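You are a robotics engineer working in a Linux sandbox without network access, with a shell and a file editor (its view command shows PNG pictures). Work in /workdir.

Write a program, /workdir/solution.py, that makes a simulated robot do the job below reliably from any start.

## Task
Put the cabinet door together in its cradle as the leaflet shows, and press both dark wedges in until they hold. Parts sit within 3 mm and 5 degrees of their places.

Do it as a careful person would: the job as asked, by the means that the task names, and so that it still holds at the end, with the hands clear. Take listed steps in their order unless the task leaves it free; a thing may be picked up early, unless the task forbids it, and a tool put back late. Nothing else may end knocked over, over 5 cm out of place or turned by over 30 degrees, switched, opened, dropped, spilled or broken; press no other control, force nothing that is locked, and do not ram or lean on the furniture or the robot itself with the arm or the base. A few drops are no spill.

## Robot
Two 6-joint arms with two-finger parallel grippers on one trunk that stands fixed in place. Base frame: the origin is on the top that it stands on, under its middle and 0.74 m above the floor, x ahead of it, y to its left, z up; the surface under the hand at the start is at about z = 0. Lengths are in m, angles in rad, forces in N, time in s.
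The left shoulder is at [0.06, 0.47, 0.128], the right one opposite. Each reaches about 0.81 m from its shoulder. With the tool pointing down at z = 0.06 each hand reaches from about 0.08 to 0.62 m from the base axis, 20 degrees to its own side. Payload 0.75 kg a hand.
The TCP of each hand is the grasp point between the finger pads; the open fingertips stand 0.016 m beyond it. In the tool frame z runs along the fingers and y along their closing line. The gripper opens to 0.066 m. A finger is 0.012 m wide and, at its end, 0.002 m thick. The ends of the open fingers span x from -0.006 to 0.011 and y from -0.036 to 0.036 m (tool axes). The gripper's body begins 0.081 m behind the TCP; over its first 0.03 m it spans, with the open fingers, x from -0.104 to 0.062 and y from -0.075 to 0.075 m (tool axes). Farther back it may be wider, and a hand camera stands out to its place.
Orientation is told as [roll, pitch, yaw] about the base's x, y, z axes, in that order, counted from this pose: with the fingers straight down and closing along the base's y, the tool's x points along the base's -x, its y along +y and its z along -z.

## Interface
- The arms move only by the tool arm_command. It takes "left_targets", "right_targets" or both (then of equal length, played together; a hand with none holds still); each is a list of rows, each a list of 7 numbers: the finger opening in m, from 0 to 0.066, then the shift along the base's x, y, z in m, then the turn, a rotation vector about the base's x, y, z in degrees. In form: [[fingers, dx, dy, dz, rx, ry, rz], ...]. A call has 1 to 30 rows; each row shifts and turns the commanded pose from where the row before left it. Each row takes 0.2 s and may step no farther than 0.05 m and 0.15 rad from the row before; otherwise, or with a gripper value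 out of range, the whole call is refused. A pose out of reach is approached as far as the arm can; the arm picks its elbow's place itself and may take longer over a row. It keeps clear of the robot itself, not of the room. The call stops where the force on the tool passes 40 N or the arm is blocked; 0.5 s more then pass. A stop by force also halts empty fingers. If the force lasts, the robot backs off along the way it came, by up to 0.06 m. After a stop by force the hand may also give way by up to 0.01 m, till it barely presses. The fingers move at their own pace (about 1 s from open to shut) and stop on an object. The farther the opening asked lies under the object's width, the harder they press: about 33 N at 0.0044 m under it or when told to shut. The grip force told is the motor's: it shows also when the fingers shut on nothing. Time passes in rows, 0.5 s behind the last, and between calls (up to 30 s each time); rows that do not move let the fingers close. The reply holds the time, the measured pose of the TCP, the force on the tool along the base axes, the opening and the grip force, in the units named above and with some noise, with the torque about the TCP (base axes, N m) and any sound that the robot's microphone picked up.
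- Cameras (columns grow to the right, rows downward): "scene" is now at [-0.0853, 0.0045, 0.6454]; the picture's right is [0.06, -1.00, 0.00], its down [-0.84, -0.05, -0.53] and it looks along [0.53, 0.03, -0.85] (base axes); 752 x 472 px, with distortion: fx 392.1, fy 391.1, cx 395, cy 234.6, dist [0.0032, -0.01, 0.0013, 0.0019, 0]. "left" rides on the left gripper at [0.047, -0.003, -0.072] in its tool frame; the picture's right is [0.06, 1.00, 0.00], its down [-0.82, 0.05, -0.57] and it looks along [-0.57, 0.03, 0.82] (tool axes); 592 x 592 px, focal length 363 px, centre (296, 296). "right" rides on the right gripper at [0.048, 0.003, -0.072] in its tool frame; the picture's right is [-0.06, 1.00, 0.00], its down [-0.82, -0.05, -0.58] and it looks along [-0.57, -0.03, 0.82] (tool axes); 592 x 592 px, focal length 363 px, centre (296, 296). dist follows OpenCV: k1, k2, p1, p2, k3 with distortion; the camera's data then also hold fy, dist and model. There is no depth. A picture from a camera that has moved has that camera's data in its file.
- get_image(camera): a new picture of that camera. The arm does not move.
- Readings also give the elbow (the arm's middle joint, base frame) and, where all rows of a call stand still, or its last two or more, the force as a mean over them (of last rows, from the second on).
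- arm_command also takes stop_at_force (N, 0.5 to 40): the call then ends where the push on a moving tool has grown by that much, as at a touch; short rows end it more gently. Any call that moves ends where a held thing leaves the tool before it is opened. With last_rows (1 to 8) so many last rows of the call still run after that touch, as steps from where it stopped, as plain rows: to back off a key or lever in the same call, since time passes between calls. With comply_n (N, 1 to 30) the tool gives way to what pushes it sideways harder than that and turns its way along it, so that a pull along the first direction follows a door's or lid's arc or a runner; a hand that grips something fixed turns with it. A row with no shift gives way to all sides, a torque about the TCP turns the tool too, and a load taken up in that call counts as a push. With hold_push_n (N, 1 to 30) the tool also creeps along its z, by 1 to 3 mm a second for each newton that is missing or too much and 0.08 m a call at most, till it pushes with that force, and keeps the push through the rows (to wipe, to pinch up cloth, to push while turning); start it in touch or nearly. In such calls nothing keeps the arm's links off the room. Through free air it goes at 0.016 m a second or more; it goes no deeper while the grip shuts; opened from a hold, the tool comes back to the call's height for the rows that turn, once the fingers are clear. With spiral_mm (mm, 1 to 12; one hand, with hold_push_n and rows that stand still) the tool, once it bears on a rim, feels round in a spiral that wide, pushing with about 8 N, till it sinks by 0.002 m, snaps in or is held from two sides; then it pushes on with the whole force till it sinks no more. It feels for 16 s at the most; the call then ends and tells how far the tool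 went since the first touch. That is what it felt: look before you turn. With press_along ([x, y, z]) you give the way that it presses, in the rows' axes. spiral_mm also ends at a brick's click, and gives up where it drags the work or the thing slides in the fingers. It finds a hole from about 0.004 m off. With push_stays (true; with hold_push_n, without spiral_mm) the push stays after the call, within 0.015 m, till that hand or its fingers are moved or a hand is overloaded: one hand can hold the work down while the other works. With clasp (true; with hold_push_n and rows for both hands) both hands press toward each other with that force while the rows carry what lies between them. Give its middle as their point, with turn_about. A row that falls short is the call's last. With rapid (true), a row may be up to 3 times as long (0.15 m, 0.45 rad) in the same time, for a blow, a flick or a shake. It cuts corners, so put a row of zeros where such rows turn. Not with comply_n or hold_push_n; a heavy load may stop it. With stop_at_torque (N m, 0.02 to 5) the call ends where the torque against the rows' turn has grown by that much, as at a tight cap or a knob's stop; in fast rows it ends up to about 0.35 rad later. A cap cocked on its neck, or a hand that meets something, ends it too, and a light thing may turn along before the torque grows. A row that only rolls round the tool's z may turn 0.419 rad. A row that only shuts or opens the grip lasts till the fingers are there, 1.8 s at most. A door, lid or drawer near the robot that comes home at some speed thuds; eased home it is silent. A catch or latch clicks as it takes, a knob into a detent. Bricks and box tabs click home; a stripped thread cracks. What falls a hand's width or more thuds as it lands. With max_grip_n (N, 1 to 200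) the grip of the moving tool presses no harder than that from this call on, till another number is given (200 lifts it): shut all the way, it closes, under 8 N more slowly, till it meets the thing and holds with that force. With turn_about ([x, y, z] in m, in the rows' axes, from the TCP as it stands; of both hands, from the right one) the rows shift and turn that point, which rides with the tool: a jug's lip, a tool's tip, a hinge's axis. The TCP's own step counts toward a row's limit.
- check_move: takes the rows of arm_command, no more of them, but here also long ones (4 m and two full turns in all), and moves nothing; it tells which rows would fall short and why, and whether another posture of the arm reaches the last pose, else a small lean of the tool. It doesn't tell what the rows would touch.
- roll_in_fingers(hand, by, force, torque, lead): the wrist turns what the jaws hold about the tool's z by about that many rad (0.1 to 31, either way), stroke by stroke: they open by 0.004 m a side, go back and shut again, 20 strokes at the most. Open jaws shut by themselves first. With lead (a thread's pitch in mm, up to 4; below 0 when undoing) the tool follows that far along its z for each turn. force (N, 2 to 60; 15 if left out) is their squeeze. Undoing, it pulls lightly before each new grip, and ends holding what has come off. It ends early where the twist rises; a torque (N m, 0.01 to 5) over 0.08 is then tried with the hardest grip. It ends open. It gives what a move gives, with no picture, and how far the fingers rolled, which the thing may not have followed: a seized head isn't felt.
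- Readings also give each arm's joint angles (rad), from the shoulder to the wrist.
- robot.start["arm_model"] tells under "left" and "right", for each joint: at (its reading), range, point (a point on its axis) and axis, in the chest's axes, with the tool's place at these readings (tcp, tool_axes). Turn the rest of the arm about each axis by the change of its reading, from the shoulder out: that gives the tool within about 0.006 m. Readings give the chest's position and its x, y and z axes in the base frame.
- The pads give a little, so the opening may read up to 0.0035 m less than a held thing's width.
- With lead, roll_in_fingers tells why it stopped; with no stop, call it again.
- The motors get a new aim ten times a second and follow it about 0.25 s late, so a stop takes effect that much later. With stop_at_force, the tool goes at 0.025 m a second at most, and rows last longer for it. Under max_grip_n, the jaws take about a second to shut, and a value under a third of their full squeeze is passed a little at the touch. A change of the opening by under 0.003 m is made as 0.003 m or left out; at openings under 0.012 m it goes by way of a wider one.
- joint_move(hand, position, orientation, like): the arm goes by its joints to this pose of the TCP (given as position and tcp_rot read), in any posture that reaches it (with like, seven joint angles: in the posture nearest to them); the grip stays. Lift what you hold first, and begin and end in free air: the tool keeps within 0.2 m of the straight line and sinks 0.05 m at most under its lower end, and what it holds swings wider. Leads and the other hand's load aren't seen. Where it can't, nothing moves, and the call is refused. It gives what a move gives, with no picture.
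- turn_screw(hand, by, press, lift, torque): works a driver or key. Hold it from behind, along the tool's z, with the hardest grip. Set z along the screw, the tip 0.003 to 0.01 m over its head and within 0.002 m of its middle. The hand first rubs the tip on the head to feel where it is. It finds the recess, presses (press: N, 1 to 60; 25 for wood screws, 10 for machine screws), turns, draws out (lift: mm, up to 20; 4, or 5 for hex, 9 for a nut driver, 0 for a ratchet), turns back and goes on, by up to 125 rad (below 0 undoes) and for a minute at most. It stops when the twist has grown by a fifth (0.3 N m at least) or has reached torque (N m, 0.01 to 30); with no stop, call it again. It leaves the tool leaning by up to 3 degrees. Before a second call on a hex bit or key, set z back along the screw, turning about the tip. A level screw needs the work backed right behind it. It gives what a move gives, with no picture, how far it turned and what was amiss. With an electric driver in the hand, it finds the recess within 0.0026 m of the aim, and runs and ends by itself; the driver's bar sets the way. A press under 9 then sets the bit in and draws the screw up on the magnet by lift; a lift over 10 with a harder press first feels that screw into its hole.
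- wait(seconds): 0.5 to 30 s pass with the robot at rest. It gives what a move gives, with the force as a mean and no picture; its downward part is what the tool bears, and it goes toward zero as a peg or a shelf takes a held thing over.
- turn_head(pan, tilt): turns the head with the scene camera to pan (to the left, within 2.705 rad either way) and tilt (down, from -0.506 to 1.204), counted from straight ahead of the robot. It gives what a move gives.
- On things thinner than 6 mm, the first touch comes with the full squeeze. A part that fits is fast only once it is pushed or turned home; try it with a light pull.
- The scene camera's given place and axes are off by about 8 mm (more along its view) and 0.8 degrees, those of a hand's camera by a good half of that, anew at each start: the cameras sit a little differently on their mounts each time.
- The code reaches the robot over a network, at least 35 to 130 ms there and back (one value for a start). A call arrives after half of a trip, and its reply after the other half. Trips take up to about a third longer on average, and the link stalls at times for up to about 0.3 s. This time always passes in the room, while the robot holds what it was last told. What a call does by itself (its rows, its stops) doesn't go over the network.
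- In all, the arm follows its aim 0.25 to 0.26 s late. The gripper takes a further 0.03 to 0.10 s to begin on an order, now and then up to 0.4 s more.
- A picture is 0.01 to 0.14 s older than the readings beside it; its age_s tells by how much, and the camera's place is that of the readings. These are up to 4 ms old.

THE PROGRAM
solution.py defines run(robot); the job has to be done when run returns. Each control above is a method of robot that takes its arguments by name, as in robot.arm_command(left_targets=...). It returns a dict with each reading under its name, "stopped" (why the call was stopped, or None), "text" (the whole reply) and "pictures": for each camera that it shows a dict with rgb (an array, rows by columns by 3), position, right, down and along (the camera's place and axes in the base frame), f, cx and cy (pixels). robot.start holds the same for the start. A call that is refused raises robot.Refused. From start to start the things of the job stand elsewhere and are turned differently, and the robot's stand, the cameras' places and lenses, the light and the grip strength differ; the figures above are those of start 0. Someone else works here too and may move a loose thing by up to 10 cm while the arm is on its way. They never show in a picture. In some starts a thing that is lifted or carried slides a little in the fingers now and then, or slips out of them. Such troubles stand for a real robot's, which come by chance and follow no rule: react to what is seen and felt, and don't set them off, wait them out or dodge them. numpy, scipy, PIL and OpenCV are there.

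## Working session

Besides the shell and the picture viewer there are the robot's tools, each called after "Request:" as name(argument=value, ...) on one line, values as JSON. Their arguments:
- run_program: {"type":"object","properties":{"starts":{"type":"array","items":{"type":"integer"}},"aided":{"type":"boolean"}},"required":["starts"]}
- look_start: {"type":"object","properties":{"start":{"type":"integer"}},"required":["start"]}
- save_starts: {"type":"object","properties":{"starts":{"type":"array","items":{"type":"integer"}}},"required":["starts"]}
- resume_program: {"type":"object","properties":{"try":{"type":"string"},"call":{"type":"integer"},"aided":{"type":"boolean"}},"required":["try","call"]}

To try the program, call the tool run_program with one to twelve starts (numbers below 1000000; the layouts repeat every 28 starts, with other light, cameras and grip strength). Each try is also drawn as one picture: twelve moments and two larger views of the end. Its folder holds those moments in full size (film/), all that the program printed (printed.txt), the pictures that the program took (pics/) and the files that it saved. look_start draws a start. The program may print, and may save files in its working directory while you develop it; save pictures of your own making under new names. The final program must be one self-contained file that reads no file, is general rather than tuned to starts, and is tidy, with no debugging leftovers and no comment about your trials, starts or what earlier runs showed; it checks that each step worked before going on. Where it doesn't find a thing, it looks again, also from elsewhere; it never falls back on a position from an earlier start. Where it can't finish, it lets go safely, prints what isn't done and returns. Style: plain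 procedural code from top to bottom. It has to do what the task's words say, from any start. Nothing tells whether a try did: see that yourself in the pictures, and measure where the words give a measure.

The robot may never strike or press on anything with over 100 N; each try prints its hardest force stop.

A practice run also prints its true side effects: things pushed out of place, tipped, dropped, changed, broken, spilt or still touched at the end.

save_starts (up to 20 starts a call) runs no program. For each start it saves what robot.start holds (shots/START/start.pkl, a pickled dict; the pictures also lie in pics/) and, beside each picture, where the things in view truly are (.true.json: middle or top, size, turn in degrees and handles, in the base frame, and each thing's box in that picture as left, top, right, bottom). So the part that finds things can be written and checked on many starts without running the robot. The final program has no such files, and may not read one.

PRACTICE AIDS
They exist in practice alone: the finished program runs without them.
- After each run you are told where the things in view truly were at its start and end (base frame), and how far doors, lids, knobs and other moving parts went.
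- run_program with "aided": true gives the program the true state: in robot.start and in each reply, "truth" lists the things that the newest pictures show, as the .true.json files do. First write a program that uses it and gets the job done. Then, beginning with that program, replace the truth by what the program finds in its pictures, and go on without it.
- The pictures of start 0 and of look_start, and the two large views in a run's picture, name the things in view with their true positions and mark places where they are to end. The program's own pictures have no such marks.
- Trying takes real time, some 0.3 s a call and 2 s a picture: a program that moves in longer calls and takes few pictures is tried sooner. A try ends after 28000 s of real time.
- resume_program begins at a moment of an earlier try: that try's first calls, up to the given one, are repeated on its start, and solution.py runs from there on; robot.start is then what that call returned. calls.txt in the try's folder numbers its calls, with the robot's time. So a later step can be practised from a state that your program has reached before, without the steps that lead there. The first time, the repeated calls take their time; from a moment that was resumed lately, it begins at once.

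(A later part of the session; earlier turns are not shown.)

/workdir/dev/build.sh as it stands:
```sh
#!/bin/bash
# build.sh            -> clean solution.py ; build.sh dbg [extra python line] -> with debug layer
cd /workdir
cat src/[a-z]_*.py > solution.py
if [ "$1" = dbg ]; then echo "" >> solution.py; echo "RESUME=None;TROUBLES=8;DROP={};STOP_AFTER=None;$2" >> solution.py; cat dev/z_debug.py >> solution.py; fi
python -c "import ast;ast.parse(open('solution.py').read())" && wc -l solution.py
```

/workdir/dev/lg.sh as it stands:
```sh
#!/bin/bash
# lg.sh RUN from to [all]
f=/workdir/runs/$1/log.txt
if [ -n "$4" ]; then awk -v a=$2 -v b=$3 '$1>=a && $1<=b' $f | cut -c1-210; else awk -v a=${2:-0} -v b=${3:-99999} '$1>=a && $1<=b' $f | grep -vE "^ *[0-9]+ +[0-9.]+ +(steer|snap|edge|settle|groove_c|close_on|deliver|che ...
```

```bash
cd /workdir; dev/lg.sh 016_start34 299 470 | cut -c1-170
```

```text
308 take_one ['panel 1', 'panel 2']
308 pick panel 1 right clx ap[ 0.   0.3 -1. ] pin[ 0  0 14] cost 0.3
314 refit panel 1 1 313:s0.81 w0.52 n24 314:s0.89 w0.52 n99 moved [-0.3 0.0 -0.8|0.1 0.7 -0.1] [ 287.11 -347.19   73.19]
324 -> width 0.0154
328 refit panel 1 1 327:s0.93 w0.47 n39 328:s0.68 w0.42 n63 moved [-0.6 0.2 -1.4|-0.2 1.1 -0.0] [ 286.79 -347.62  137.89]
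330 TEST DROP
331 TROUBLE test drop
345 recall panel 1
345 -> False
345 find 
345 find panel
345 -> score 1.03 s0.88 w0.36 n230 [ 507.6  -343.72    6.96]
345 -> truth raised panel [-3.6 -4.3  1. ] tilt 90 yaw -92
347 take_one ['panel 1', 'panel 2']
347 pick panel 2 right clx ap[-0.  -0.3 -1. ] pin[ 0  0 14] cost 0.2
354 refit panel 2 1 353:s0.77 w0.46 n27 354:s0.90 w0.51 n102 moved [0.3 -0.0 -0.7|-0.5 1.7 -0.0] [ 351.65 -346.92   73.3 ]
364 -> width 0.0154
368 refit panel 2 1 367:s0.88 w0.50 n45 368:s0.81 w0.48 n85 moved [0.3 1.0 -0.0|-0.0 -0.3 -0.4] [ 350.86 -347.09  138.04]
368 put panel 2 right seat [267.04 -92.32 116.  ] cost 0.0
381 refit panel 2 1 379:s0.84 w0.52 n71 377:s0.88 w0.46 n167 moved [1.3 -0.2 -0.1|-0.3 -0.1 0.1] seat [0.4 -1.5 183.4|-0.3 -0.0 0.0]
389 refit panel 2 1 388:s0.88 w0.46 n170 moved [0.0 0.4 0.3|0.0 0.0 0.0] seat [-0.8 0.3 176.8|0.1 -0.1 0.0]
410 refit panel 2 1 409:s0.77 w0.46 n66 moved [-0.6 0.3 -0.1|-0.1 0.1 -0.2] seat [-0.9 0.4 16.7|-0.3 0.1 -0.3]
419 refit panel 2 1 417:s0.89 w0.48 n178 moved [-0.8 -0.7 -2.4|0.2 -0.2 -0.0] seat [-0.8 -0.7 -0.4|0.2 -0.2 -0.0]
427 take_one ['panel 1']
427 scoop panel 1 right clx ap[ 0. -1.  0.] pin[ 0 62 -2] cost 0.7 open 0.066
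433 refit panel 1 1 432:s0.92 w0.38 n72 433:s0.73 w0.29 n86 moved [0.1 -0.3 1.1|0.2 -0.2 0.0] [ 507.68 -343.99    8.04]
433 feel_down 
441 -> [ 505.62 -404.67   29.91]
450 refit panel 1 1 449:s0.75 w0.58 n61 450:s0.91 w0.33 n65 moved [2.3 -0.3 -1.6|-0.9 -0.4 -1.6] [ 509.39 -324.63   89.94]
450 hand_over to left clx ap[0.  0.3 1. ] pin[  0   0 -14]
457 refit panel 1 1 456:s0.38 w0.56 n5 457:s0.83 w0.54 n15 moved [-1.7 -0.5 -1.3|-3.0 1.0 0.3] [369.66 112.58 390.71]
463 refit panel 1 1 463:s0.88 w0.54 n144 moved [1.6 0.7 -1.7|-0.1 -0.2 0.6] [371.04 112.95 392.54]
```

View /workdir/runs/016_start34/film.png

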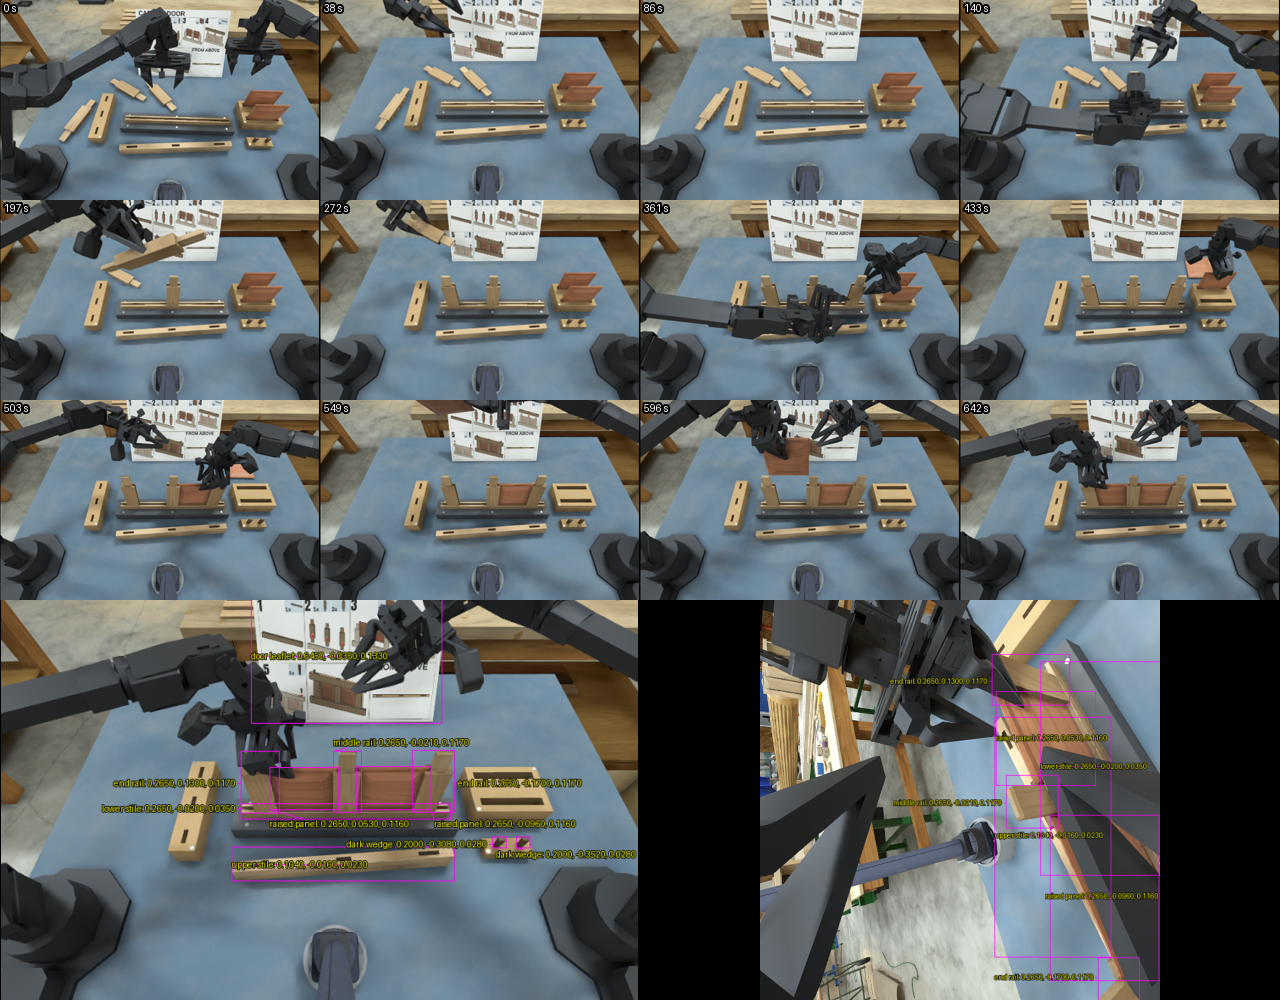

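```bash
cd /workdir; dev/lg.sh 016_start34 433 450 a | cut -c1-170; dev/build.sh dbg "TROUBLES=9;DROP={'wedge 1':(.1,.07,.08,.3),'wedge 2':(-.07,.03,.1,.3)};RESUME='/workdir/runs/015_start34/ck_0569.pkl'"
```

```text
 433  521.3    snap right s0.00 n0 [0.0 0.0 0.0|0.0 0.0 0.0] UNFIT
 433  521.3    refit panel 1 1 432:s0.92 w0.38 n72 433:s0.73 w0.29 n86 moved [0.1 -0.3 1.1|0.2 -0.2 0.0] [ 507.68 -343.99    8.04]
 433  521.3    feel_down 
 433  521.3     settle 
 434  523.7      steer r [-0.3 -1.3 -33.5|0.5 0.3 -0.4] miss [-0.6 1.7 -0.2|-0.1 0.2 0.1] F [1. 0. 1.]
 435  524.8      edge [[-0.6, 1.7, -0.2]] -> [[-0.4, -0.5, -0.1]] F [ 2. -1. -1.]
 436  525.9      edge [[-0.4, -0.5, -0.1]] -> [[-0.5, -0.5, -0.1]] F [ 2.  0. -2.]
 437  527.0      edge [[-0.5, -0.5, -0.1]] -> [[0.6, -0.4, 1.2]] F [ 2. -0. -1.]
 438  528.0      edge [[0.6, -0.4, 1.2]] -> [[0.3, -0.1, 0.7]] F [ 2. -1. -2.]
 439  529.1      edge [[0.3, -0.1, 0.7]] -> [[-0.9, -0.1, -1.4]] F [-1.  0.  0.]
 439  529.1      -> 1.0
 440  530.0     steer r [0.9 0.1 -5.0|-0.1 -0.1 0.1] miss [-0.5 0.5 -0.0|0.1 0.1 0.1] F [-2.  1.  2.]
 441  530.9     steer r [0.5 -0.5 -5.0|-0.1 -0.1 -0.1] miss [-0.1 0.2 3.9|0.2 0.0 0.3] F [-6. -2.  8.]
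 441  530.9     -> [ 505.62 -404.67   29.91]
 442  532.2    steer r [0.8 22.8 -0.9|-0.2 -0.0 -0.3] miss [2.8 -8.3 1.4|0.2 -0.0 -1.2] F [ 3. -2.  0.]
 443  533.4    steer r [-2.7 10.1 -2.4|-0.2 0.0 1.2] miss [1.6 -7.2 2.3|-0.0 -0.3 -1.1] F [ 3. -4.  2.]
 444  534.7    steer r [-1.3 17.9 21.2|0.0 0.3 1.1] miss [-2.1 1.9 -3.1|0.3 0.4 0.5] F [ 0. -1. -2.]
 447  539.8    steer r [1.2 -2.2 70.4|-0.2 -0.3 -0.3] miss [-1.0 -0.4 -3.1|-0.2 0.4 0.1] F [ 0.  1. -2.]
 449  540.9    snap right s0.00 n0 [0.0 0.0 0.0|0.0 0.0 0.0] UNFIT
 450  540.9    snap scene s0.96 n266 [-0.0 -0.0 -0.0|0.0 -0.0 0.0] 
 450  540.9    refit panel 1 1 449:s0.75 w0.58 n61 450:s0.91 w0.33 n65 moved [2.3 -0.3 -1.6|-0.9 -0.4 -1.6] [ 509.39 -324.63   89.94]
 450  540.9    -> 0.0062
 450  540.9  deliver 
 450  540.9   hand_over to left clx ap[0.  0.3 1. ] pin[  0   0 -14]
2417 solution.py
```

Request:
resume_program(try="015_start34", call=569, aided=true)

```text
start 34: the program ran to its end; ended at 1058 s after 326 calls; force stops 0; side effects: none; picture: runs/017_start34/film.png
truly, at the start (base frame, m): upper stile middle [0.164, -0.016, 0.023], turned -86.0 degrees; end rail middle [0.446, 0.212, 0.01], turned 148.0 degrees; middle rail middle [0.279, 0.386, 0.01], turned 71.0 degrees; end rail middle [0.419, 0.056, 0.01], turned -50.0 degrees; raised panel middle [0.284, -0.35, 0.074], turned -90.0 degrees; raised panel middle [0.348, -0.35, 0.074], turned -90.0 degrees; dark wedge middle [0.2, -0.308, 0.028], turned -90.0 degrees; dark wedge middle [0.2, -0.352, 0.028], turned -90.0 degrees; lower stile middle [0.265, -0.02, 0.035], turned -90.0 degrees; door leaflet middle [0.645, -0.035, 0.133], turned -90.0 degrees
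truly, at the end (base frame, m): upper stile middle [0.265, -0.019, 0.2], turned -90.0 degrees; end rail middle [0.265, -0.169, 0.117], turned 90.0 degrees; middle rail middle [0.265, -0.019, 0.117], turned 90.0 degrees; end rail middle [0.265, 0.131, 0.117], turned -90.0 degrees; raised panel middle [0.265, -0.093, 0.116], turned -90.0 degrees; raised panel middle [0.265, 0.056, 0.116], turned 90.0 degrees; dark wedge middle [0.265, 0.15, 0.216], turned 92.0 degrees; dark wedge middle [0.265, -0.188, 0.216], turned 90.0 degrees
Trouble: test drop.
Trouble: test drop.
The door is together and both wedges hold.
calls 894 clock 1058 real 926 cpu 49
```

```bash
cd /workdir; dev/lg.sh 017_start34 590 900 | grep -v "press \[" | cut -c1-170
```

```text
593 -> width 0.0062
597 refit wedge 1 1 596:s0.00 w0.00 n0 597:s0.67 w0.47 n15 moved [-0.1 0.6 -1.2|0.6 0.1 0.0] [ 202.06 -306.48   70.88]
599 TEST DROP
600 TEXT heard: thud
600 TROUBLE test drop
615 recall wedge 1
615 -> False
615 find 
615 find wedge
615 -> score 1.04 s0.78 w0.53 n48 [ 347.51 -223.99    2.91]
615 -> truth dark wedge [-2.5 -3.   1.1] tilt 90 yaw -55
617 take_one ['wedge 1', 'wedge 2']
617 pick wedge 2 right clx ap[ 0.  -0.4 -0.9] pin[ 0  0 14] cost 0.3
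625 refit wedge 2 1 624:s0.00 w0.00 n0 625:s0.87 w0.63 n20 moved [0.0 -0.1 0.2|0.0 0.0 0.0] [ 203.42 -349.72   28.2 ]
635 -> width 0.0062
639 refit wedge 2 1 638:s0.00 w0.00 n0 639:s0.73 w0.71 n8 moved [-0.0 0.5 1.6|0.1 0.0 -0.0] [ 203.38 -350.15   71.87]
641 TEST DROP
642 TEXT heard: thud
642 TROUBLE test drop
658 recall wedge 2
658 -> False
658 find 
658 find wedge
658 -> score 1.05 s0.92 w0.55 n85 [ 114.32 -342.61    3.39]
658 -> truth dark wedge [-3.3 -2.4  0.6] tilt 90 yaw 156
660 take_one ['wedge 1', 'wedge 2']
660 pick wedge 2 right cly ap[ 0.8 -0.  -0.6] pin[-7  0 14] cost 1.8
669 refit wedge 2 1 668:s0.83 w0.44 n21 669:s0.87 w0.40 n44 moved [0.3 -0.1 0.4|0.0 -0.0 -0.2] [ 114.59 -342.76    3.79]
676 -> width 0.0099
680 refit wedge 2 1 679:s0.00 w0.00 n0 680:s0.93 w0.73 n37 moved [-0.2 0.7 -0.9|-2.0 0.7 -1.3] [ 114.56 -342.3    45.22]
680 put wedge 2 right seat [ 267.53 -185.81  215.5 ] cost 0.1
695 refit wedge 2 1 693:s0.82 w0.78 n25 691:s0.94 w0.66 n48 moved [-0.9 0.4 0.5|-0.4 -0.8 0.1] seat [1.6 -0.5 40.3|0.6 0.6 0.1]
703 refit wedge 2 1 702:s0.92 w0.70 n48 moved [-0.4 -0.3 -0.2|-0.2 0.0 -0.1] seat [0.6 1.0 35.0|0.0 0.2 -0.1]
709 refit wedge 2 1 708:s0.84 w0.73 n29 moved [-0.1 0.1 -0.2|-0.2 0.1 -0.1] seat [-0.2 -0.9 14.3|0.3 -0.2 0.3]
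716 refit wedge 2 1 714:s0.92 w0.75 n34 moved [-0.1 0.4 -0.6|-0.2 0.0 0.0] seat [0.1 -0.4 1.4|0.2 -0.0 0.0]
716 push_home wedge 2
731 refit wedge 2 1 728:s0.94 w0.67 n48 moved [0.0 0.2 -1.0|-0.0 -0.0 -0.0] seat [-0.0 -0.2 0.4|0.0 0.0 -0.0]
731 feel_down 
740 -> [ 267.46 -185.42  239.63]
742 TEXT heard: snap
751 refit wedge 2 1 749:s0.90 w0.65 n49 moved [-0.0 -0.0 -0.5|0.0 0.0 -0.0] seat [0.0 0.0 -0.3|-0.0 -0.0 -0.0]
758 take_one ['wedge 1']
758 pick wedge 1 right cly ap[ 0.9  0.  -0.5] pin[ -6   0 -12] cost 3.9
764 refit wedge 1 1 763:s0.00 w0.00 n0 764:s0.94 w0.62 n47 moved [0.1 0.2 0.2|0.0 -0.0 -0.5] [ 347.64 -223.76    3.09]
774 -> width 0.0063
778 refit wedge 1 1 777:s0.00 w0.00 n0 778:s0.83 w0.81 n15 moved [1.6 1.2 0.1|0.1 -0.1 0.1] [ 346.12 -220.67   44.61]
778 hand_over to left cly ap[-0.7  0.  -0.7] pin[ 0  0 14]
785 refit wedge 1 1 784:s0.00 w0.86 n0 785:s0.80 w0.64 n22 moved [-0.1 -0.8 0.1|-0.3 0.0 -0.1] [292.01  32.88 403.99]
789 refit wedge 1 1 789:s0.91 w0.63 n51 moved [1.3 0.3 0.1|-1.6 0.2 -0.7] [291.75  33.84 406.02]
799 -> width 0.0098
804 refit wedge 1 1 803:s0.62 w0.50 n21 804:s0.50 w0.76 n5 moved [-0.9 -3.5 7.1|0.5 -0.5 0.3] [290.33  30.89 414.29]
806 put wedge 1 left seat [265.77 151.18 215.5 ] cost 0.6
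819 refit wedge 1 1 817:s0.87 w0.77 n27 815:s0.88 w0.67 n30 moved [-4.9 -2.7 -4.5|0.7 1.8 -0.6] seat [-5.4 -3.3 34.8|1.3 2.0 -0.6]
823 refit wedge 1 1 822:s0.76 w0.62 n30 moved [-0.2 -0.1 -0.1|-0.1 -0.0 0.1] seat [0.4 -0.1 34.9|-0.2 -0.1 0.2]
825 wiggle 25.6
826 -> [30.56]
827 wiggle 25.6
828 -> [30.13]
829 wiggle 25.1
830 -> [25.25]
833 refit wedge 1 1 832:s0.89 w0.74 n25 moved [0.1 0.2 -0.2|-1.2 -1.0 0.7] seat [-0.4 1.0 25.2|-1.1 -0.9 0.7]
843 refit wedge 1 1 842:s0.90 w0.70 n26 moved [-0.3 0.6 -0.1|0.3 0.5 -0.0] seat [-0.5 -0.3 33.7|0.1 0.3 -0.2]
849 refit wedge 1 1 848:s0.76 w0.70 n14 moved [-0.1 0.1 -0.2|0.1 -0.4 -0.0] seat [0.6 1.0 16.9|0.0 -0.2 0.4]
856 refit wedge 1 1 854:s0.90 w0.70 n46 moved [-0.0 0.8 -0.8|-0.3 0.0 0.0] seat [-0.0 0.8 2.2|-0.3 0.0 0.0]
856 push_home wedge 1
869 refit wedge 1 1 866:s0.77 w0.59 n59 moved [0.4 0.3 -0.1|-0.9 -0.1 -0.1] seat [0.4 0.3 2.1|-0.9 -0.1 -0.1]
869 feel_down 
877 -> [265.95 151.89 239.86]
878 TEXT heard: snap
888 refit wedge 1 1 886:s0.79 w0.61 n60 moved [0.4 0.3 1.6|-0.1 0.1 0.0] seat [0.4 0.3 2.7|-0.1 0.1 0.0]
894 end
```

```bash
cd /workdir; dev/build.sh dbg "TROUBLES=7;STOP_AFTER='upper stile';DROP={'upper stile':(-.01,0,.05,.5)};RESUME='/workdir/runs/015_start34/ck_0500.pkl'"
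```

```text
2417 solution.py
```

Request:
resume_program(try="015_start34", call=500, aided=true)

```text
start 34: the program ran to its end; ended at 826 s after 185 calls; force stops 0; side effects: none; picture: runs/018_start34/film.png
truly, at the start (base frame, m): upper stile middle [0.164, -0.016, 0.023], turned -86.0 degrees; end rail middle [0.446, 0.212, 0.01], turned 148.0 degrees; middle rail middle [0.279, 0.386, 0.01], turned 71.0 degrees; end rail middle [0.419, 0.056, 0.01], turned -50.0 degrees; raised panel middle [0.284, -0.35, 0.074], turned -90.0 degrees; raised panel middle [0.348, -0.35, 0.074], turned -90.0 degrees; dark wedge middle [0.2, -0.308, 0.028], turned -90.0 degrees; dark wedge middle [0.2, -0.352, 0.028], turned -90.0 degrees; lower stile middle [0.265, -0.02, 0.035], turned -90.0 degrees; door leaflet middle [0.645, -0.035, 0.133], turned -90.0 degrees
truly, at the end (base frame, m): upper stile middle [0.265, -0.02, 0.2], turned 90.0 degrees; end rail middle [0.265, -0.17, 0.117], turned 90.0 degrees; middle rail middle [0.265, -0.02, 0.117], turned 90.0 degrees; end rail middle [0.265, 0.13, 0.117], turned -90.0 degrees; raised panel middle [0.265, -0.095, 0.116], turned -90.0 degrees; raised panel middle [0.265, 0.055, 0.116], turned 90.0 degrees; dark wedge middle [0.2, -0.308, 0.028], turned -90.0 degrees; dark wedge middle [0.2, -0.352, 0.028], turned -90.0 degrees; lower stile middle [0.265, -0.019, 0.035], turned -90.0 degrees; door leaflet middle [0.645, -0.035, 0.133], turned -90.0 degrees
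Trouble: test drop.
calls 684 clock 825 real 683 cpu 33
```

```bash
cd /workdir; dev/lg.sh 018_start34 525 700 | grep -v "press \[" | cut -c1-170
```

```text
526 -> width 0.0195
530 refit upper stile 1 529:s0.92 w0.78 n56 530:s0.83 w0.71 n43 moved [0.2 0.2 -0.1|0.1 0.1 0.4] [166.19 -16.04  82.25]
532 TEST DROP
533 TEXT heard: thud
533 TROUBLE test drop
549 recall upper stile
549 -> False
549 find 
549 find upper stile
549 -> score 1.09 s0.87 w0.62 n164 [185.76 -21.42   9.16]
549 -> truth upper stile [-1.8 -2.6  0.8] tilt 90 yaw -92
551 take_one ['upper stile']
551 drag upper stile
556 feel_down 
563 -> [186.9  -21.74  18.98]
584 recall upper stile
584 -> loose
586 take_one ['upper stile']
586 pick upper stile right clz ap[ 1.  -0.3  0. ] pin[-3 24  0] cost 2.4
593 refit upper stile 1 592:s0.81 w0.56 n54 593:s0.94 w0.59 n80 moved [0.0 0.6 0.1|0.0 -0.0 0.0] [149.39 -19.01   9.23]
603 -> width 0.0447
607 refit upper stile 1 606:s0.76 w0.45 n47 607:s0.66 w0.46 n41 moved [0.2 -0.8 1.6|0.3 -0.1 0.1] [149.35 -19.51  72.22]
613 refit upper stile 1 613:s0.96 w0.72 n67 moved [1.2 -1.0 0.3|0.7 -0.1 0.1] [124.99  69.13 422.3 ]
618 refit upper stile 1 618:s0.90 w0.62 n59 moved [0.5 -0.7 -1.0|0.4 -0.7 0.6] [133.53 -89.35 433.01]
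618 hand_over to left clx ap[ 0.   0.5 -0.9] pin[ 0  0 14]
624 refit upper stile 1 623:s0.87 w0.69 n36 624:s0.86 w0.69 n63 moved [0.6 -0.6 -0.6|1.0 0.3 -0.3] [198.82 -22.18 364.78]
630 refit upper stile 1 630:s0.79 w0.74 n30 moved [-0.0 0.5 -0.7|-0.2 0.1 -0.2] [199.09 -22.18 364.1 ]
640 -> width 0.0195
645 refit upper stile 1 644:s0.95 w0.73 n57 645:s0.76 w0.66 n14 moved [-0.1 0.5 -0.4|0.3 -0.3 -0.2] [199.36 -23.21 362.51]
647 put upper stile left seat [266.65 -17.32 199.5 ] cost 0.0
658 refit upper stile 1 656:s0.79 w0.79 n11 654:s0.93 w0.71 n147 moved [-0.1 1.4 0.1|-0.0 0.8 0.1] seat [0.1 2.7 54.1|0.3 1.1 0.1]
666 refit upper stile 1 665:s0.86 w0.68 n147 moved [-0.3 0.3 -0.2|0.0 0.2 0.0] seat [-0.2 -0.5 48.4|-0.4 0.3 0.1]
678 refit upper stile 1 677:s0.96 w0.75 n139 moved [0.1 -0.3 -0.1|-0.3 0.5 -0.0] seat [0.1 -0.7 -0.1|0.0 0.1 0.0]
684 refit upper stile 1 682:s0.96 w0.73 n176 moved [0.6 0.4 -0.2|0.0 0.2 0.1] seat [0.6 0.4 -0.2|0.0 0.2 0.1]
684 end
```

```bash
cd /workdir; df -h . | tail -1; du -sh runs runs/015_start27; dev/build.sh dbg "TROUBLES=12"; cp solution.py v/sol_019.py
```

```text
/dev/vda        252G  3.7G   78G   5% /
1.5G	runs
2417 solution.py
```

Request:
run_program(starts=[0,3,4,5,7,9,10,12,17,19,23,24])

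```text
start 0: the program ran to its end; ended at 921 s after 870 calls; force stops 0; side effects: none; picture: runs/019_start0/film.png
truly, at the start (base frame, m): upper stile middle [0.475, 0.137, 0.023], turned -100.0 degrees; end rail middle [0.448, 0.208, 0.043], turned 74.0 degrees; middle rail middle [0.187, 0.164, 0.01], turned 46.0 degrees; end rail middle [0.315, 0.41, 0.01], turned 78.0 degrees; raised panel middle [0.334, -0.3, 0.074], turned -90.0 degrees; raised panel middle [0.398, -0.3, 0.074], turned -90.0 degrees; dark wedge middle [0.25, -0.258, 0.028], turned -90.0 degrees; dark wedge middle [0.25, -0.302, 0.028], turned -90.0 degrees; lower stile middle [0.315, 0.03, 0.035], turned -90.0 degrees; door leaflet middle [0.642, 0.056, 0.133], turned -90.0 degrees
truly, at the end (base frame, m): upper stile middle [0.315, 0.03, 0.2], turned 90.0 degrees; end rail middle [0.315, -0.12, 0.117], turned 90.0 degrees; middle rail middle [0.315, 0.03, 0.117], turned 90.0 degrees; end rail middle [0.315, 0.18, 0.117], turned -90.0 degrees; raised panel middle [0.315, -0.044, 0.116], turned -90.0 degrees; raised panel middle [0.315, 0.106, 0.116], turned 90.0 degrees; dark wedge middle [0.315, 0.199, 0.216], turned 89.0 degrees; dark wedge middle [0.315, -0.139, 0.216], turned -91.0 degrees
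Trouble: the rail has shifted.
Trouble: no free way for the left arm.
The door is together and both wedges hold.
calls 861 clock 921 real 1262 cpu 134

start 3: the program ran to its end; ended at 928 s after 854 calls; force stops 0; side effects: none; picture: runs/019_start3/film.png
truly, at the start (base frame, m): upper stile middle [0.153, 0.011, 0.023], turned 104.0 degrees; end rail middle [0.428, 0.005, 0.01], turned 103.0 degrees; middle rail middle [0.317, 0.14, 0.032], turned -134.0 degrees; end rail middle [0.392, 0.118, 0.01], turned 46.0 degrees; raised panel middle [0.284, -0.35, 0.074], turned -90.0 degrees; raised panel middle [0.348, -0.35, 0.074], turned -90.0 degrees; dark wedge middle [0.2, -0.308, 0.028], turned -90.0 degrees; dark wedge middle [0.2, -0.352, 0.028], turned -90.0 degrees; lower stile middle [0.265, -0.02, 0.035], turned -90.0 degrees; door leaflet middle [0.629, -0.025, 0.133], turned -89.0 degrees
truly, at the end (base frame, m): upper stile middle [0.265, -0.02, 0.2], turned -90.0 degrees; end rail middle [0.265, 0.13, 0.117], turned -90.0 degrees; middle rail middle [0.265, -0.02, 0.117], turned 90.0 degrees; end rail middle [0.265, -0.17, 0.117], turned 90.0 degrees; raised panel middle [0.265, -0.095, 0.116], turned -90.0 degrees; raised panel middle [0.265, 0.055, 0.116], turned -90.0 degrees; dark wedge middle [0.265, -0.189, 0.216], turned 88.0 degrees; dark wedge middle [0.265, 0.149, 0.216], turned 89.0 degrees
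Trouble: no free way for the right arm.
The door is together and both wedges hold.
calls 849 clock 928 real 1281 cpu 125

start 4: the program ran to its end; ended at 1216 s after 1017 calls; force stops 0; side effects: none; picture: runs/019_start4/film.png
truly, at the start (base frame, m): upper stile middle [0.179, 0.075, 0.023], turned 84.0 degrees; end rail middle [0.451, 0.088, 0.01], turned 142.0 degrees; middle rail middle [0.439, 0.183, 0.01], turned 137.0 degrees; end rail middle [0.418, 0.121, 0.03], turned -11.0 degrees; raised panel middle [0.334, -0.35, 0.074], turned -90.0 degrees; raised panel middle [0.398, -0.35, 0.074], turned -90.0 degrees; dark wedge middle [0.25, -0.308, 0.028], turned -90.0 degrees; dark wedge middle [0.25, -0.352, 0.028], turned -90.0 degrees; lower stile middle [0.315, -0.02, 0.035], turned -90.0 degrees; door leaflet middle [0.655, -0.042, 0.133], turned -88.0 degrees
truly, at the end (base frame, m): upper stile middle [0.315, -0.02, 0.2], turned 90.0 degrees; end rail middle [0.315, 0.13, 0.117], turned -90.0 degrees; middle rail middle [0.315, -0.02, 0.117], turned 90.0 degrees; end rail middle [0.315, -0.17, 0.117], turned 90.0 degrees; raised panel middle [0.315, -0.094, 0.116], turned -90.0 degrees; raised panel middle [0.315, 0.056, 0.116], turned 90.0 degrees; dark wedge middle [0.315, -0.189, 0.216], turned 90.0 degrees; dark wedge middle [0.315, 0.149, 0.216], turned 90.0 degrees
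Trouble: the wedge is not where it was.
The door is together and both wedges hold.
calls 1013 clock 1215 real 1582 cpu 211

start 5: the program ran to its end; ended at 1325 s after 1153 calls; force stops 0; side effects: none; picture: runs/019_start5/film.png
truly, at the start (base frame, m): upper stile middle [0.487, -0.116, 0.023], turned 99.0 degrees; end rail middle [0.503, 0.244, 0.01], turned -54.0 degrees; middle rail middle [0.461, 0.276, 0.01], turned -50.0 degrees; end rail middle [0.492, 0.083, 0.01], turned -152.0 degrees; raised panel middle [0.334, -0.3, 0.074], turned -90.0 degrees; raised panel middle [0.398, -0.3, 0.074], turned -90.0 degrees; dark wedge middle [0.25, -0.258, 0.028], turned -90.0 degrees; dark wedge middle [0.25, -0.302, 0.028], turned -90.0 degrees; lower stile middle [0.315, 0.03, 0.035], turned -90.0 degrees; door leaflet middle [0.673, 0.061, 0.133], turned -97.0 degrees
truly, at the end (base frame, m): upper stile middle [0.315, 0.03, 0.2], turned 90.0 degrees; end rail middle [0.315, 0.18, 0.117], turned -90.0 degrees; middle rail middle [0.315, 0.031, 0.117], turned -90.0 degrees; end rail middle [0.315, -0.119, 0.117], turned 90.0 degrees; raised panel middle [0.315, -0.045, 0.116], turned -90.0 degrees; raised panel middle [0.314, 0.105, 0.116], turned 90.0 degrees; dark wedge middle [0.314, 0.199, 0.216], turned 91.0 degrees; dark wedge middle [0.315, -0.139, 0.216], turned -89.0 degrees
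Trouble: the rail is not where it was.
The door is together and both wedges hold.
calls 1141 clock 1325 real 1697 cpu 156

start 7: the program ran to its end; ended at 983 s after 848 calls; force stops 0; side effects: none; picture: runs/019_start7/film.png
truly, at the start (base frame, m): upper stile middle [0.088, 0.009, 0.023], turned -85.0 degrees; end rail middle [0.444, 0.182, 0.01], turned -65.0 degrees; middle rail middle [0.253, 0.361, 0.01], turned -83.0 degrees; end rail middle [0.336, 0.23, 0.01], turned 89.0 degrees; raised panel middle [0.234, -0.35, 0.074], turned -90.0 degrees; raised panel middle [0.298, -0.35, 0.074], turned -90.0 degrees; dark wedge middle [0.15, -0.308, 0.028], turned -90.0 degrees; dark wedge middle [0.15, -0.352, 0.028], turned -90.0 degrees; door leaflet middle [0.527, -0.146, 0.133], turned -73.0 degrees; lower stile middle [0.215, -0.02, 0.035], turned -90.0 degrees
truly, at the end (base frame, m): upper stile middle [0.215, -0.02, 0.2], turned -90.0 degrees; end rail middle [0.215, -0.17, 0.117], turned 90.0 degrees; middle rail middle [0.215, -0.02, 0.117], turned -90.0 degrees; end rail middle [0.215, 0.13, 0.117], turned -90.0 degrees; raised panel middle [0.215, -0.095, 0.116], turned 90.0 degrees; raised panel middle [0.214, 0.055, 0.116], turned 90.0 degrees; dark wedge middle [0.215, -0.189, 0.216], turned 89.0 degrees; dark wedge middle [0.215, 0.149, 0.216], turned 90.0 degrees
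The door is together and both wedges hold.
calls 845 clock 982 real 1331 cpu 110

start 9: the program ran to its end; ended at 953 s after 879 calls; force stops 0; side effects: none; picture: runs/019_start9/film.png
truly, at the start (base frame, m): upper stile middle [0.172, 0.078, 0.023], turned -117.0 degrees; end rail middle [0.569, 0.335, 0.01], turned 67.0 degrees; middle rail middle [0.427, 0.043, 0.023], turned -105.0 degrees; end rail middle [0.467, 0.208, 0.01], turned 29.0 degrees; raised panel middle [0.334, -0.3, 0.074], turned -90.0 degrees; raised panel middle [0.398, -0.3, 0.074], turned -90.0 degrees; dark wedge middle [0.25, -0.258, 0.028], turned -90.0 degrees; dark wedge middle [0.25, -0.302, 0.028], turned -90.0 degrees; lower stile middle [0.315, 0.03, 0.035], turned -90.0 degrees; door leaflet middle [0.568, -0.107, 0.133], turned -87.0 degrees
truly, at the end (base frame, m): upper stile middle [0.315, 0.03, 0.2], turned 90.0 degrees; end rail middle [0.315, -0.12, 0.117], turned 90.0 degrees; middle rail middle [0.315, 0.03, 0.117], turned -90.0 degrees; end rail middle [0.315, 0.18, 0.117], turned -90.0 degrees; raised panel middle [0.315, -0.045, 0.116], turned -90.0 degrees; raised panel middle [0.315, 0.106, 0.116], turned 90.0 degrees; dark wedge middle [0.315, 0.199, 0.216], turned -92.0 degrees; dark wedge middle [0.315, -0.139, 0.216], turned -90.0 degrees
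The door is together and both wedges hold.
calls 874 clock 953 real 1352 cpu 127

start 10: the program ran to its end; ended at 1326 s after 1195 calls; force stops 0; side effects: none; picture: runs/019_start10/film.png
truly, at the start (base frame, m): upper stile middle [0.133, 0.105, 0.023], turned -95.0 degrees; end rail middle [0.405, 0.165, 0.023], turned -44.0 degrees; middle rail middle [0.415, 0.284, 0.01], turned 152.0 degrees; end rail middle [0.392, 0.097, 0.01], turned 48.0 degrees; raised panel middle [0.234, -0.3, 0.074], turned -90.0 degrees; raised panel middle [0.298, -0.3, 0.074], turned -90.0 degrees; dark wedge middle [0.15, -0.258, 0.028], turned -90.0 degrees; dark wedge middle [0.15, -0.302, 0.028], turned -90.0 degrees; lower stile middle [0.215, 0.03, 0.035], turned -90.0 degrees; door leaflet middle [0.584, 0.03, 0.133], turned -90.0 degrees
truly, at the end (base frame, m): upper stile middle [0.215, 0.03, 0.2], turned -90.0 degrees; end rail middle [0.215, 0.18, 0.117], turned -90.0 degrees; middle rail middle [0.215, 0.03, 0.117], turned 90.0 degrees; end rail middle [0.215, -0.12, 0.117], turned 90.0 degrees; raised panel middle [0.216, -0.045, 0.116], turned -90.0 degrees; raised panel middle [0.215, 0.105, 0.116], turned -90.0 degrees; dark wedge middle [0.215, -0.139, 0.216], turned -90.0 degrees; dark wedge middle [0.216, 0.199, 0.216], turned -90.0 degrees
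Trouble: the rail is not where it was.
Trouble: the panel has shifted.
Trouble: the panel doesn't go in.
Trouble: the upper stile slipped out of the hand.
Trouble: the upper stile slipped out of the hand.
Trouble: a move was stopped: stopped (left hand): the held thing left the tool; the commanded pose is now the measured one.
Trouble: the upper stile slipped out of the hand.
Trouble: no free way for the right arm.
The door is together and both wedges hold.
calls 1184 clock 1326 real 1749 cpu 162

start 12: the program ran to its end; ended at 1108 s after 926 calls; force stops 0; side effects: none; picture: runs/019_start12/film.png
truly, at the start (base frame, m): upper stile middle [0.235, -0.039, 0.023], turned -90.0 degrees; end rail middle [0.165, 0.043, 0.01], turned -167.0 degrees; middle rail middle [0.09, 0.159, 0.01], turned -47.0 degrees; end rail middle [0.377, 0.126, 0.023], turned -86.0 degrees; raised panel middle [0.334, -0.35, 0.074], turned -90.0 degrees; raised panel middle [0.398, -0.35, 0.074], turned -90.0 degrees; dark wedge middle [0.25, -0.308, 0.028], turned -90.0 degrees; dark wedge middle [0.25, -0.352, 0.028], turned -90.0 degrees
truly, at the end (base frame, m): upper stile middle [0.315, -0.02, 0.2], turned -90.0 degrees; end rail middle [0.315, 0.13, 0.117], turned -90.0 degrees; middle rail middle [0.315, -0.02, 0.117], turned -90.0 degrees; end rail middle [0.315, -0.17, 0.117], turned 90.0 degrees; raised panel middle [0.315, -0.095, 0.116], turned -90.0 degrees; raised panel middle [0.315, 0.056, 0.116], turned -90.0 degrees; dark wedge middle [0.315, -0.189, 0.216], turned 91.0 degrees; dark wedge middle [0.315, 0.15, 0.216], turned 91.0 degrees
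Trouble: the panel doesn't go in.
Trouble: no free way for the right arm.
Trouble: the fingers did not get hold of the wedge.
The door is together and both wedges hold.
calls 920 clock 1107 real 1466 cpu 142

start 17: the program ran to its end; ended at 1065 s after 968 calls; force stops 0; side effects: none; picture: runs/019_start17/film.png
truly, at the start (base frame, m): upper stile middle [0.245, -0.069, 0.023], turned -91.0 degrees; end rail middle [0.152, -0.08, 0.01], turned 4.0 degrees; middle rail middle [0.494, 0.222, 0.01], turned 147.0 degrees; end rail middle [0.19, 0.331, 0.01], turned 116.0 degrees; raised panel middle [0.334, -0.4, 0.074], turned -90.0 degrees; raised panel middle [0.398, -0.4, 0.074], turned -90.0 degrees; dark wedge middle [0.25, -0.358, 0.028], turned -90.0 degrees; dark wedge middle [0.25, -0.402, 0.028], turned -90.0 degrees; lower stile middle [0.315, -0.07, 0.035], turned -90.0 degrees; door leaflet middle [0.646, -0.139, 0.133], turned -77.0 degrees
truly, at the end (base frame, m): upper stile middle [0.315, -0.069, 0.2], turned -90.0 degrees; end rail middle [0.315, -0.22, 0.117], turned 90.0 degrees; middle rail middle [0.315, -0.069, 0.117], turned 90.0 degrees; end rail middle [0.315, 0.081, 0.117], turned -90.0 degrees; raised panel middle [0.315, -0.145, 0.116], turned -90.0 degrees; raised panel middle [0.315, 0.005, 0.116], turned -90.0 degrees; dark wedge middle [0.315, -0.238, 0.216], turned 90.0 degrees; dark wedge middle [0.315, 0.1, 0.216], turned 91.0 degrees
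Trouble: the panel doesn't go in.
The door is together and both wedges hold.
calls 959 clock 1065 real 1461 cpu 132

start 19: the program ran to its end; ended at 1010 s after 945 calls; force stops 0; side effects: none; picture: runs/019_start19/film.png
truly, at the start (base frame, m): upper stile middle [0.232, 0.028, 0.023], turned -92.0 degrees; end rail middle [0.471, 0.111, 0.01], turned 24.0 degrees; middle rail middle [0.471, 0.2, 0.02], turned -114.0 degrees; end rail middle [0.128, 0.017, 0.01], turned 179.0 degrees; raised panel middle [0.334, -0.35, 0.074], turned -90.0 degrees; raised panel middle [0.398, -0.35, 0.074], turned -90.0 degrees; dark wedge middle [0.25, -0.308, 0.028], turned -90.0 degrees; dark wedge middle [0.25, -0.352, 0.028], turned -90.0 degrees; lower stile middle [0.315, -0.02, 0.035], turned -90.0 degrees
truly, at the end (base frame, m): upper stile middle [0.315, -0.02, 0.2], turned -90.0 degrees; end rail middle [0.315, -0.17, 0.117], turned 90.0 degrees; middle rail middle [0.315, -0.02, 0.117], turned -90.0 degrees; end rail middle [0.315, 0.131, 0.117], turned -90.0 degrees; raised panel middle [0.315, -0.096, 0.116], turned -90.0 degrees; raised panel middle [0.315, 0.054, 0.116], turned 90.0 degrees; dark wedge middle [0.315, -0.189, 0.216], turned -89.0 degrees; dark wedge middle [0.315, 0.149, 0.216], turned 88.0 degrees
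The door is together and both wedges hold.
calls 936 clock 1010 real 1395 cpu 126

start 23: the program ran to its end; ended at 1131 s after 1016 calls; force stops 0; side effects: door wedge1 is still touched; picture: runs/019_start23/film.png
truly, at the start (base frame, m): upper stile middle [0.378, 0.068, 0.023], turned -107.0 degrees; end rail middle [0.013, 0.119, 0.01], turned 105.0 degrees; middle rail middle [0.392, 0.345, 0.01], turned -25.0 degrees; end rail middle [0.128, 0.167, 0.017], turned 12.0 degrees; raised panel middle [0.234, -0.3, 0.074], turned -90.0 degrees; raised panel middle [0.298, -0.3, 0.074], turned -90.0 degrees; dark wedge middle [0.15, -0.258, 0.028], turned -90.0 degrees; dark wedge middle [0.15, -0.302, 0.028], turned -90.0 degrees; lower stile middle [0.215, 0.03, 0.035], turned -90.0 degrees; door leaflet middle [0.582, -0.004, 0.133], turned -89.0 degrees
truly, at the end (base frame, m): upper stile middle [0.214, 0.03, 0.2], turned -90.0 degrees; end rail middle [0.215, -0.12, 0.117], turned 90.0 degrees; middle rail middle [0.214, 0.03, 0.117], turned 90.0 degrees; end rail middle [0.214, 0.181, 0.117], turned -90.0 degrees; raised panel middle [0.214, -0.045, 0.116], turned -90.0 degrees; raised panel middle [0.214, 0.105, 0.116], turned -90.0 degrees; dark wedge middle [0.215, -0.139, 0.216], turned 90.0 degrees; dark wedge middle [0.147, 0.018, 0.297], turned 177.0 degrees; lower stile middle [0.215, 0.03, 0.035], turned -90.0 degrees
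Trouble: the fingers did not get hold of the wedge.
Trouble: the fingers did not get hold of the wedge.
Trouble: the fingers did not get hold of the wedge.
Trouble: the fingers did not get hold of the wedge.
Trouble: the fingers did not get hold of the wedge.
Trouble: the fingers did not get hold of the wedge.
Trouble: the fingers did not get hold of the wedge.
Trouble: the fingers did not get hold of the wedge.
Trouble: the fingers did not get hold of the wedge.
Trouble: the fingers did not get hold of the wedge.
Trouble: the fingers did not get hold of the wedge.
Trouble: the fingers did not get hold of the wedge.
stop: the fingers did not get hold of the wedge
calls 1005 clock 1131 real 1479 cpu 129

start 24: the program ran to its end; ended at 1357 s after 1125 calls; force stops 0; side effects: door wedge1 is still touched; picture: runs/019_start24/film.png
truly, at the start (base frame, m): upper stile middle [0.412, -0.113, 0.023], turned 109.0 degrees; end rail middle [0.329, 0.378, 0.01], turned 176.0 degrees; middle rail middle [0.123, -0.121, 0.01], turned -153.0 degrees; end rail middle [0.166, 0.123, 0.034], turned 100.0 degrees; raised panel middle [0.284, -0.4, 0.074], turned -90.0 degrees; raised panel middle [0.348, -0.4, 0.074], turned -90.0 degrees; dark wedge middle [0.2, -0.358, 0.028], turned -90.0 degrees; dark wedge middle [0.2, -0.402, 0.028], turned -90.0 degrees; lower stile middle [0.265, -0.07, 0.035], turned -90.0 degrees
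truly, at the end (base frame, m): upper stile middle [0.265, -0.069, 0.2], turned -90.0 degrees; end rail middle [0.265, -0.219, 0.117], turned 90.0 degrees; middle rail middle [0.265, -0.069, 0.117], turned -90.0 degrees; end rail middle [0.265, 0.081, 0.117], turned -90.0 degrees; raised panel middle [0.265, -0.144, 0.116], turned -90.0 degrees; raised panel middle [0.265, 0.005, 0.116], turned 90.0 degrees; dark wedge middle [0.265, -0.238, 0.216], turned 89.0 degrees; dark wedge middle [0.266, 0.118, 0.269], turned -94.0 degrees; lower stile middle [0.265, -0.07, 0.035], turned -90.0 degrees; door leaflet middle [0.614, -0.074, 0.133], turned -90.0 degrees
Trouble: the wedge is not where it was.
Trouble: the wedge doesn't go in.
Trouble: the wedge has shifted.
Trouble: the wedge is not where it was.
Trouble: there is no free spot for the wedge.
Trouble: there is no free spot for the wedge.
Trouble: there is no free spot for the wedge.
Trouble: there is no free spot for the wedge.
Trouble: there is no free spot for the wedge.
Trouble: there is no free spot for the wedge.
Trouble: there is no free spot for the wedge.
Trouble: there is no free spot for the wedge.
stop: there is no free spot for the wedge
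calls 1116 clock 1357 real 1877 cpu 299
```

```bash
cd /workdir; cp -r src v/src_019; f=runs/019_start23/log.txt; n=$(grep -n "take_one \['wedge" $f | head -1 | cut -d: -f2 | awk '{print $1}'); dev/lg.sh 019_start23 $n 860 | grep -v "press \[" | cut -c1-180
```

```text
589 take_one ['wedge 1', 'wedge 2']
589 pick wedge 1 right clx ap[ 0.  0. -1.] pin[ 0  0 14] cost 0.3
596 refit wedge 1 1 595:s0.00 w0.00 n0 596:s0.85 w0.72 n36 moved [0.1 -0.1 0.1|0.1 -0.1 -0.2] [ 133.43 -260.63   28.09]
606 -> width 0.0062
610 refit wedge 1 1 609:s0.00 w0.00 n0 610:s0.89 w0.69 n32 moved [-0.2 0.1 -1.2|0.3 -0.3 -0.2] [ 132.9  -261.87   70.15]
610 put wedge 1 right seat [ 198.76 -141.23  215.5 ] cost 0.0
624 refit wedge 1 1 622:s0.80 w0.69 n46 620:s0.79 w0.57 n40 moved [-0.9 -1.5 0.9|8.8 -2.3 -0.6] seat [0.7 1.5 41.3|-8.7 2.1 -0.5]
633 refit wedge 1 1 632:s0.87 w0.66 n36 moved [-0.1 -0.3 0.6|-0.8 -0.2 0.1] seat [1.1 0.2 35.3|1.1 0.3 0.4]
639 refit wedge 1 0 638:s0.00 w0.00 n0 moved [0.0 0.0 0.0|0.0 0.0 0.0] seat [0.4 -0.5 16.0|0.2 0.0 -0.2]
647 refit wedge 1 1 645:s0.86 w0.67 n66 moved [-0.6 -0.2 -0.3|-0.1 -0.0 -0.0] seat [0.6 0.2 1.7|0.1 0.0 -0.0]
647 push_home wedge 1
660 refit wedge 1 1 657:s0.85 w0.64 n43 moved [-0.8 -0.3 0.0|0.0 -0.1 0.0] seat [0.8 0.3 1.7|-0.0 0.1 0.0]
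660 feel_down 
669 -> [ 198.24 -141.16  239.77]
671 TEXT heard: snap
680 refit wedge 1 1 678:s0.74 w0.59 n39 moved [-0.4 -0.2 -0.6|0.0 -0.0 0.0] seat [0.4 0.2 0.3|-0.0 0.0 0.0]
687 take_one ['wedge 2']
687 pick wedge 2 left clx ap[ 0.  -0.9 -0.5] pin[ 0  6 17] cost 2.6
696 refit wedge 2 1 695:s0.00 w0.00 n0 696:s0.89 w0.72 n24 moved [-0.1 -0.2 -0.9|-0.2 0.0 -0.0] [ 133.14 -304.72   27.08]
705 TROUBLE the fingers did not get hold of the wedge
713 take_one ['wedge 2']
713 pick wedge 2 right clx ap[ 0.  -0.1 -1. ] pin[ 0  0 17] cost 3.0
720 refit wedge 2 1 719:s0.00 w0.00 n0 720:s0.88 w0.69 n22 moved [0.1 0.0 0.4|0.0 0.0 0.0] [ 133.26 -304.68   27.5 ]
730 -> width 0.0062
734 refit wedge 2 1 733:s0.00 w0.00 n0 734:s0.88 w0.69 n23 moved [-0.3 -0.9 -0.6|-0.3 -0.1 -0.1] [ 132.06 -306.58   69.7 ]
734 hand_over to left cly ap[1. 0. 0.] pin[ 0  0 14]
741 refit wedge 2 1 740:s0.25 w0.66 n1 741:s0.83 w0.81 n15 moved [-0.1 -0.5 0.7|-0.2 0.1 -0.1] [261.85 -70.02 353.47]
749 refit wedge 2 0 749:s0.00 w0.61 n1 moved [0.0 0.0 0.0|0.0 0.0 0.0] [262.4  -70.34 351.16]
761 TROUBLE the fingers did not get hold of the wedge
761 hand_over to left cly ap[1. 0. 0.] pin[ 0  0 14]
770 refit wedge 2 0 769:s0.00 w0.64 n0 770:s0.00 w0.00 n0 moved [0.0 0.0 0.0|0.0 0.0 0.0] [292.54  15.08 419.17]
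774 refit wedge 2 1 774:s0.88 w0.84 n31 moved [-0.5 0.2 -0.8|-0.0 -0.0 -0.0] [292.56  15.35 419.26]
786 TROUBLE the fingers did not get hold of the wedge
786 hand_over to left cly ap[1. 0. 0.] pin[ 0  0 14]
792 refit wedge 2 0 791:s0.00 w0.62 n0 792:s0.00 w0.00 n0 moved [0.0 0.0 0.0|0.0 0.0 0.0] [338.95 -37.08 387.16]
796 refit wedge 2 0 796:s0.20 w0.53 n2 moved [0.0 0.0 0.0|0.0 0.0 0.0] [338.95 -37.47 387.08]
808 TROUBLE the fingers did not get hold of the wedge
808 hand_over to left cly ap[1. 0. 0.] pin[ 0  0 14]
814 refit wedge 2 0 813:s0.00 w0.56 n0 814:s0.00 w0.00 n0 moved [0.0 0.0 0.0|0.0 0.0 0.0] [359.2   -5.75 383.36]
818 refit wedge 2 0 818:s0.00 w0.63 n2 moved [0.0 0.0 0.0|0.0 0.0 0.0] [359.49  -5.67 384.19]
830 TROUBLE the fingers did not get hold of the wedge
830 hand_over to left cly ap[1. 0. 0.] pin[ 0  0 14]
836 refit wedge 2 1 835:s0.81 w0.72 n18 836:s0.00 w0.00 n0 moved [1.0 -0.1 0.1|0.0 -0.6 -0.9] [242.81  95.8  280.02]
841 refit wedge 2 1 841:s0.72 w0.59 n47 moved [-0.7 0.1 -0.0|-0.3 0.8 1.1] [242.33  95.64 278.65]
853 TROUBLE the fingers did not get hold of the wedge
853 hand_over to left cly ap[1. 0. 0.] pin[ 0  0 14]
859 refit wedge 2 0 858:s0.00 w0.63 n0 859:s0.00 w0.00 n0 moved [0.0 0.0 0.0|0.0 0.0 0.0] [351.1   54.39 350.41]
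```

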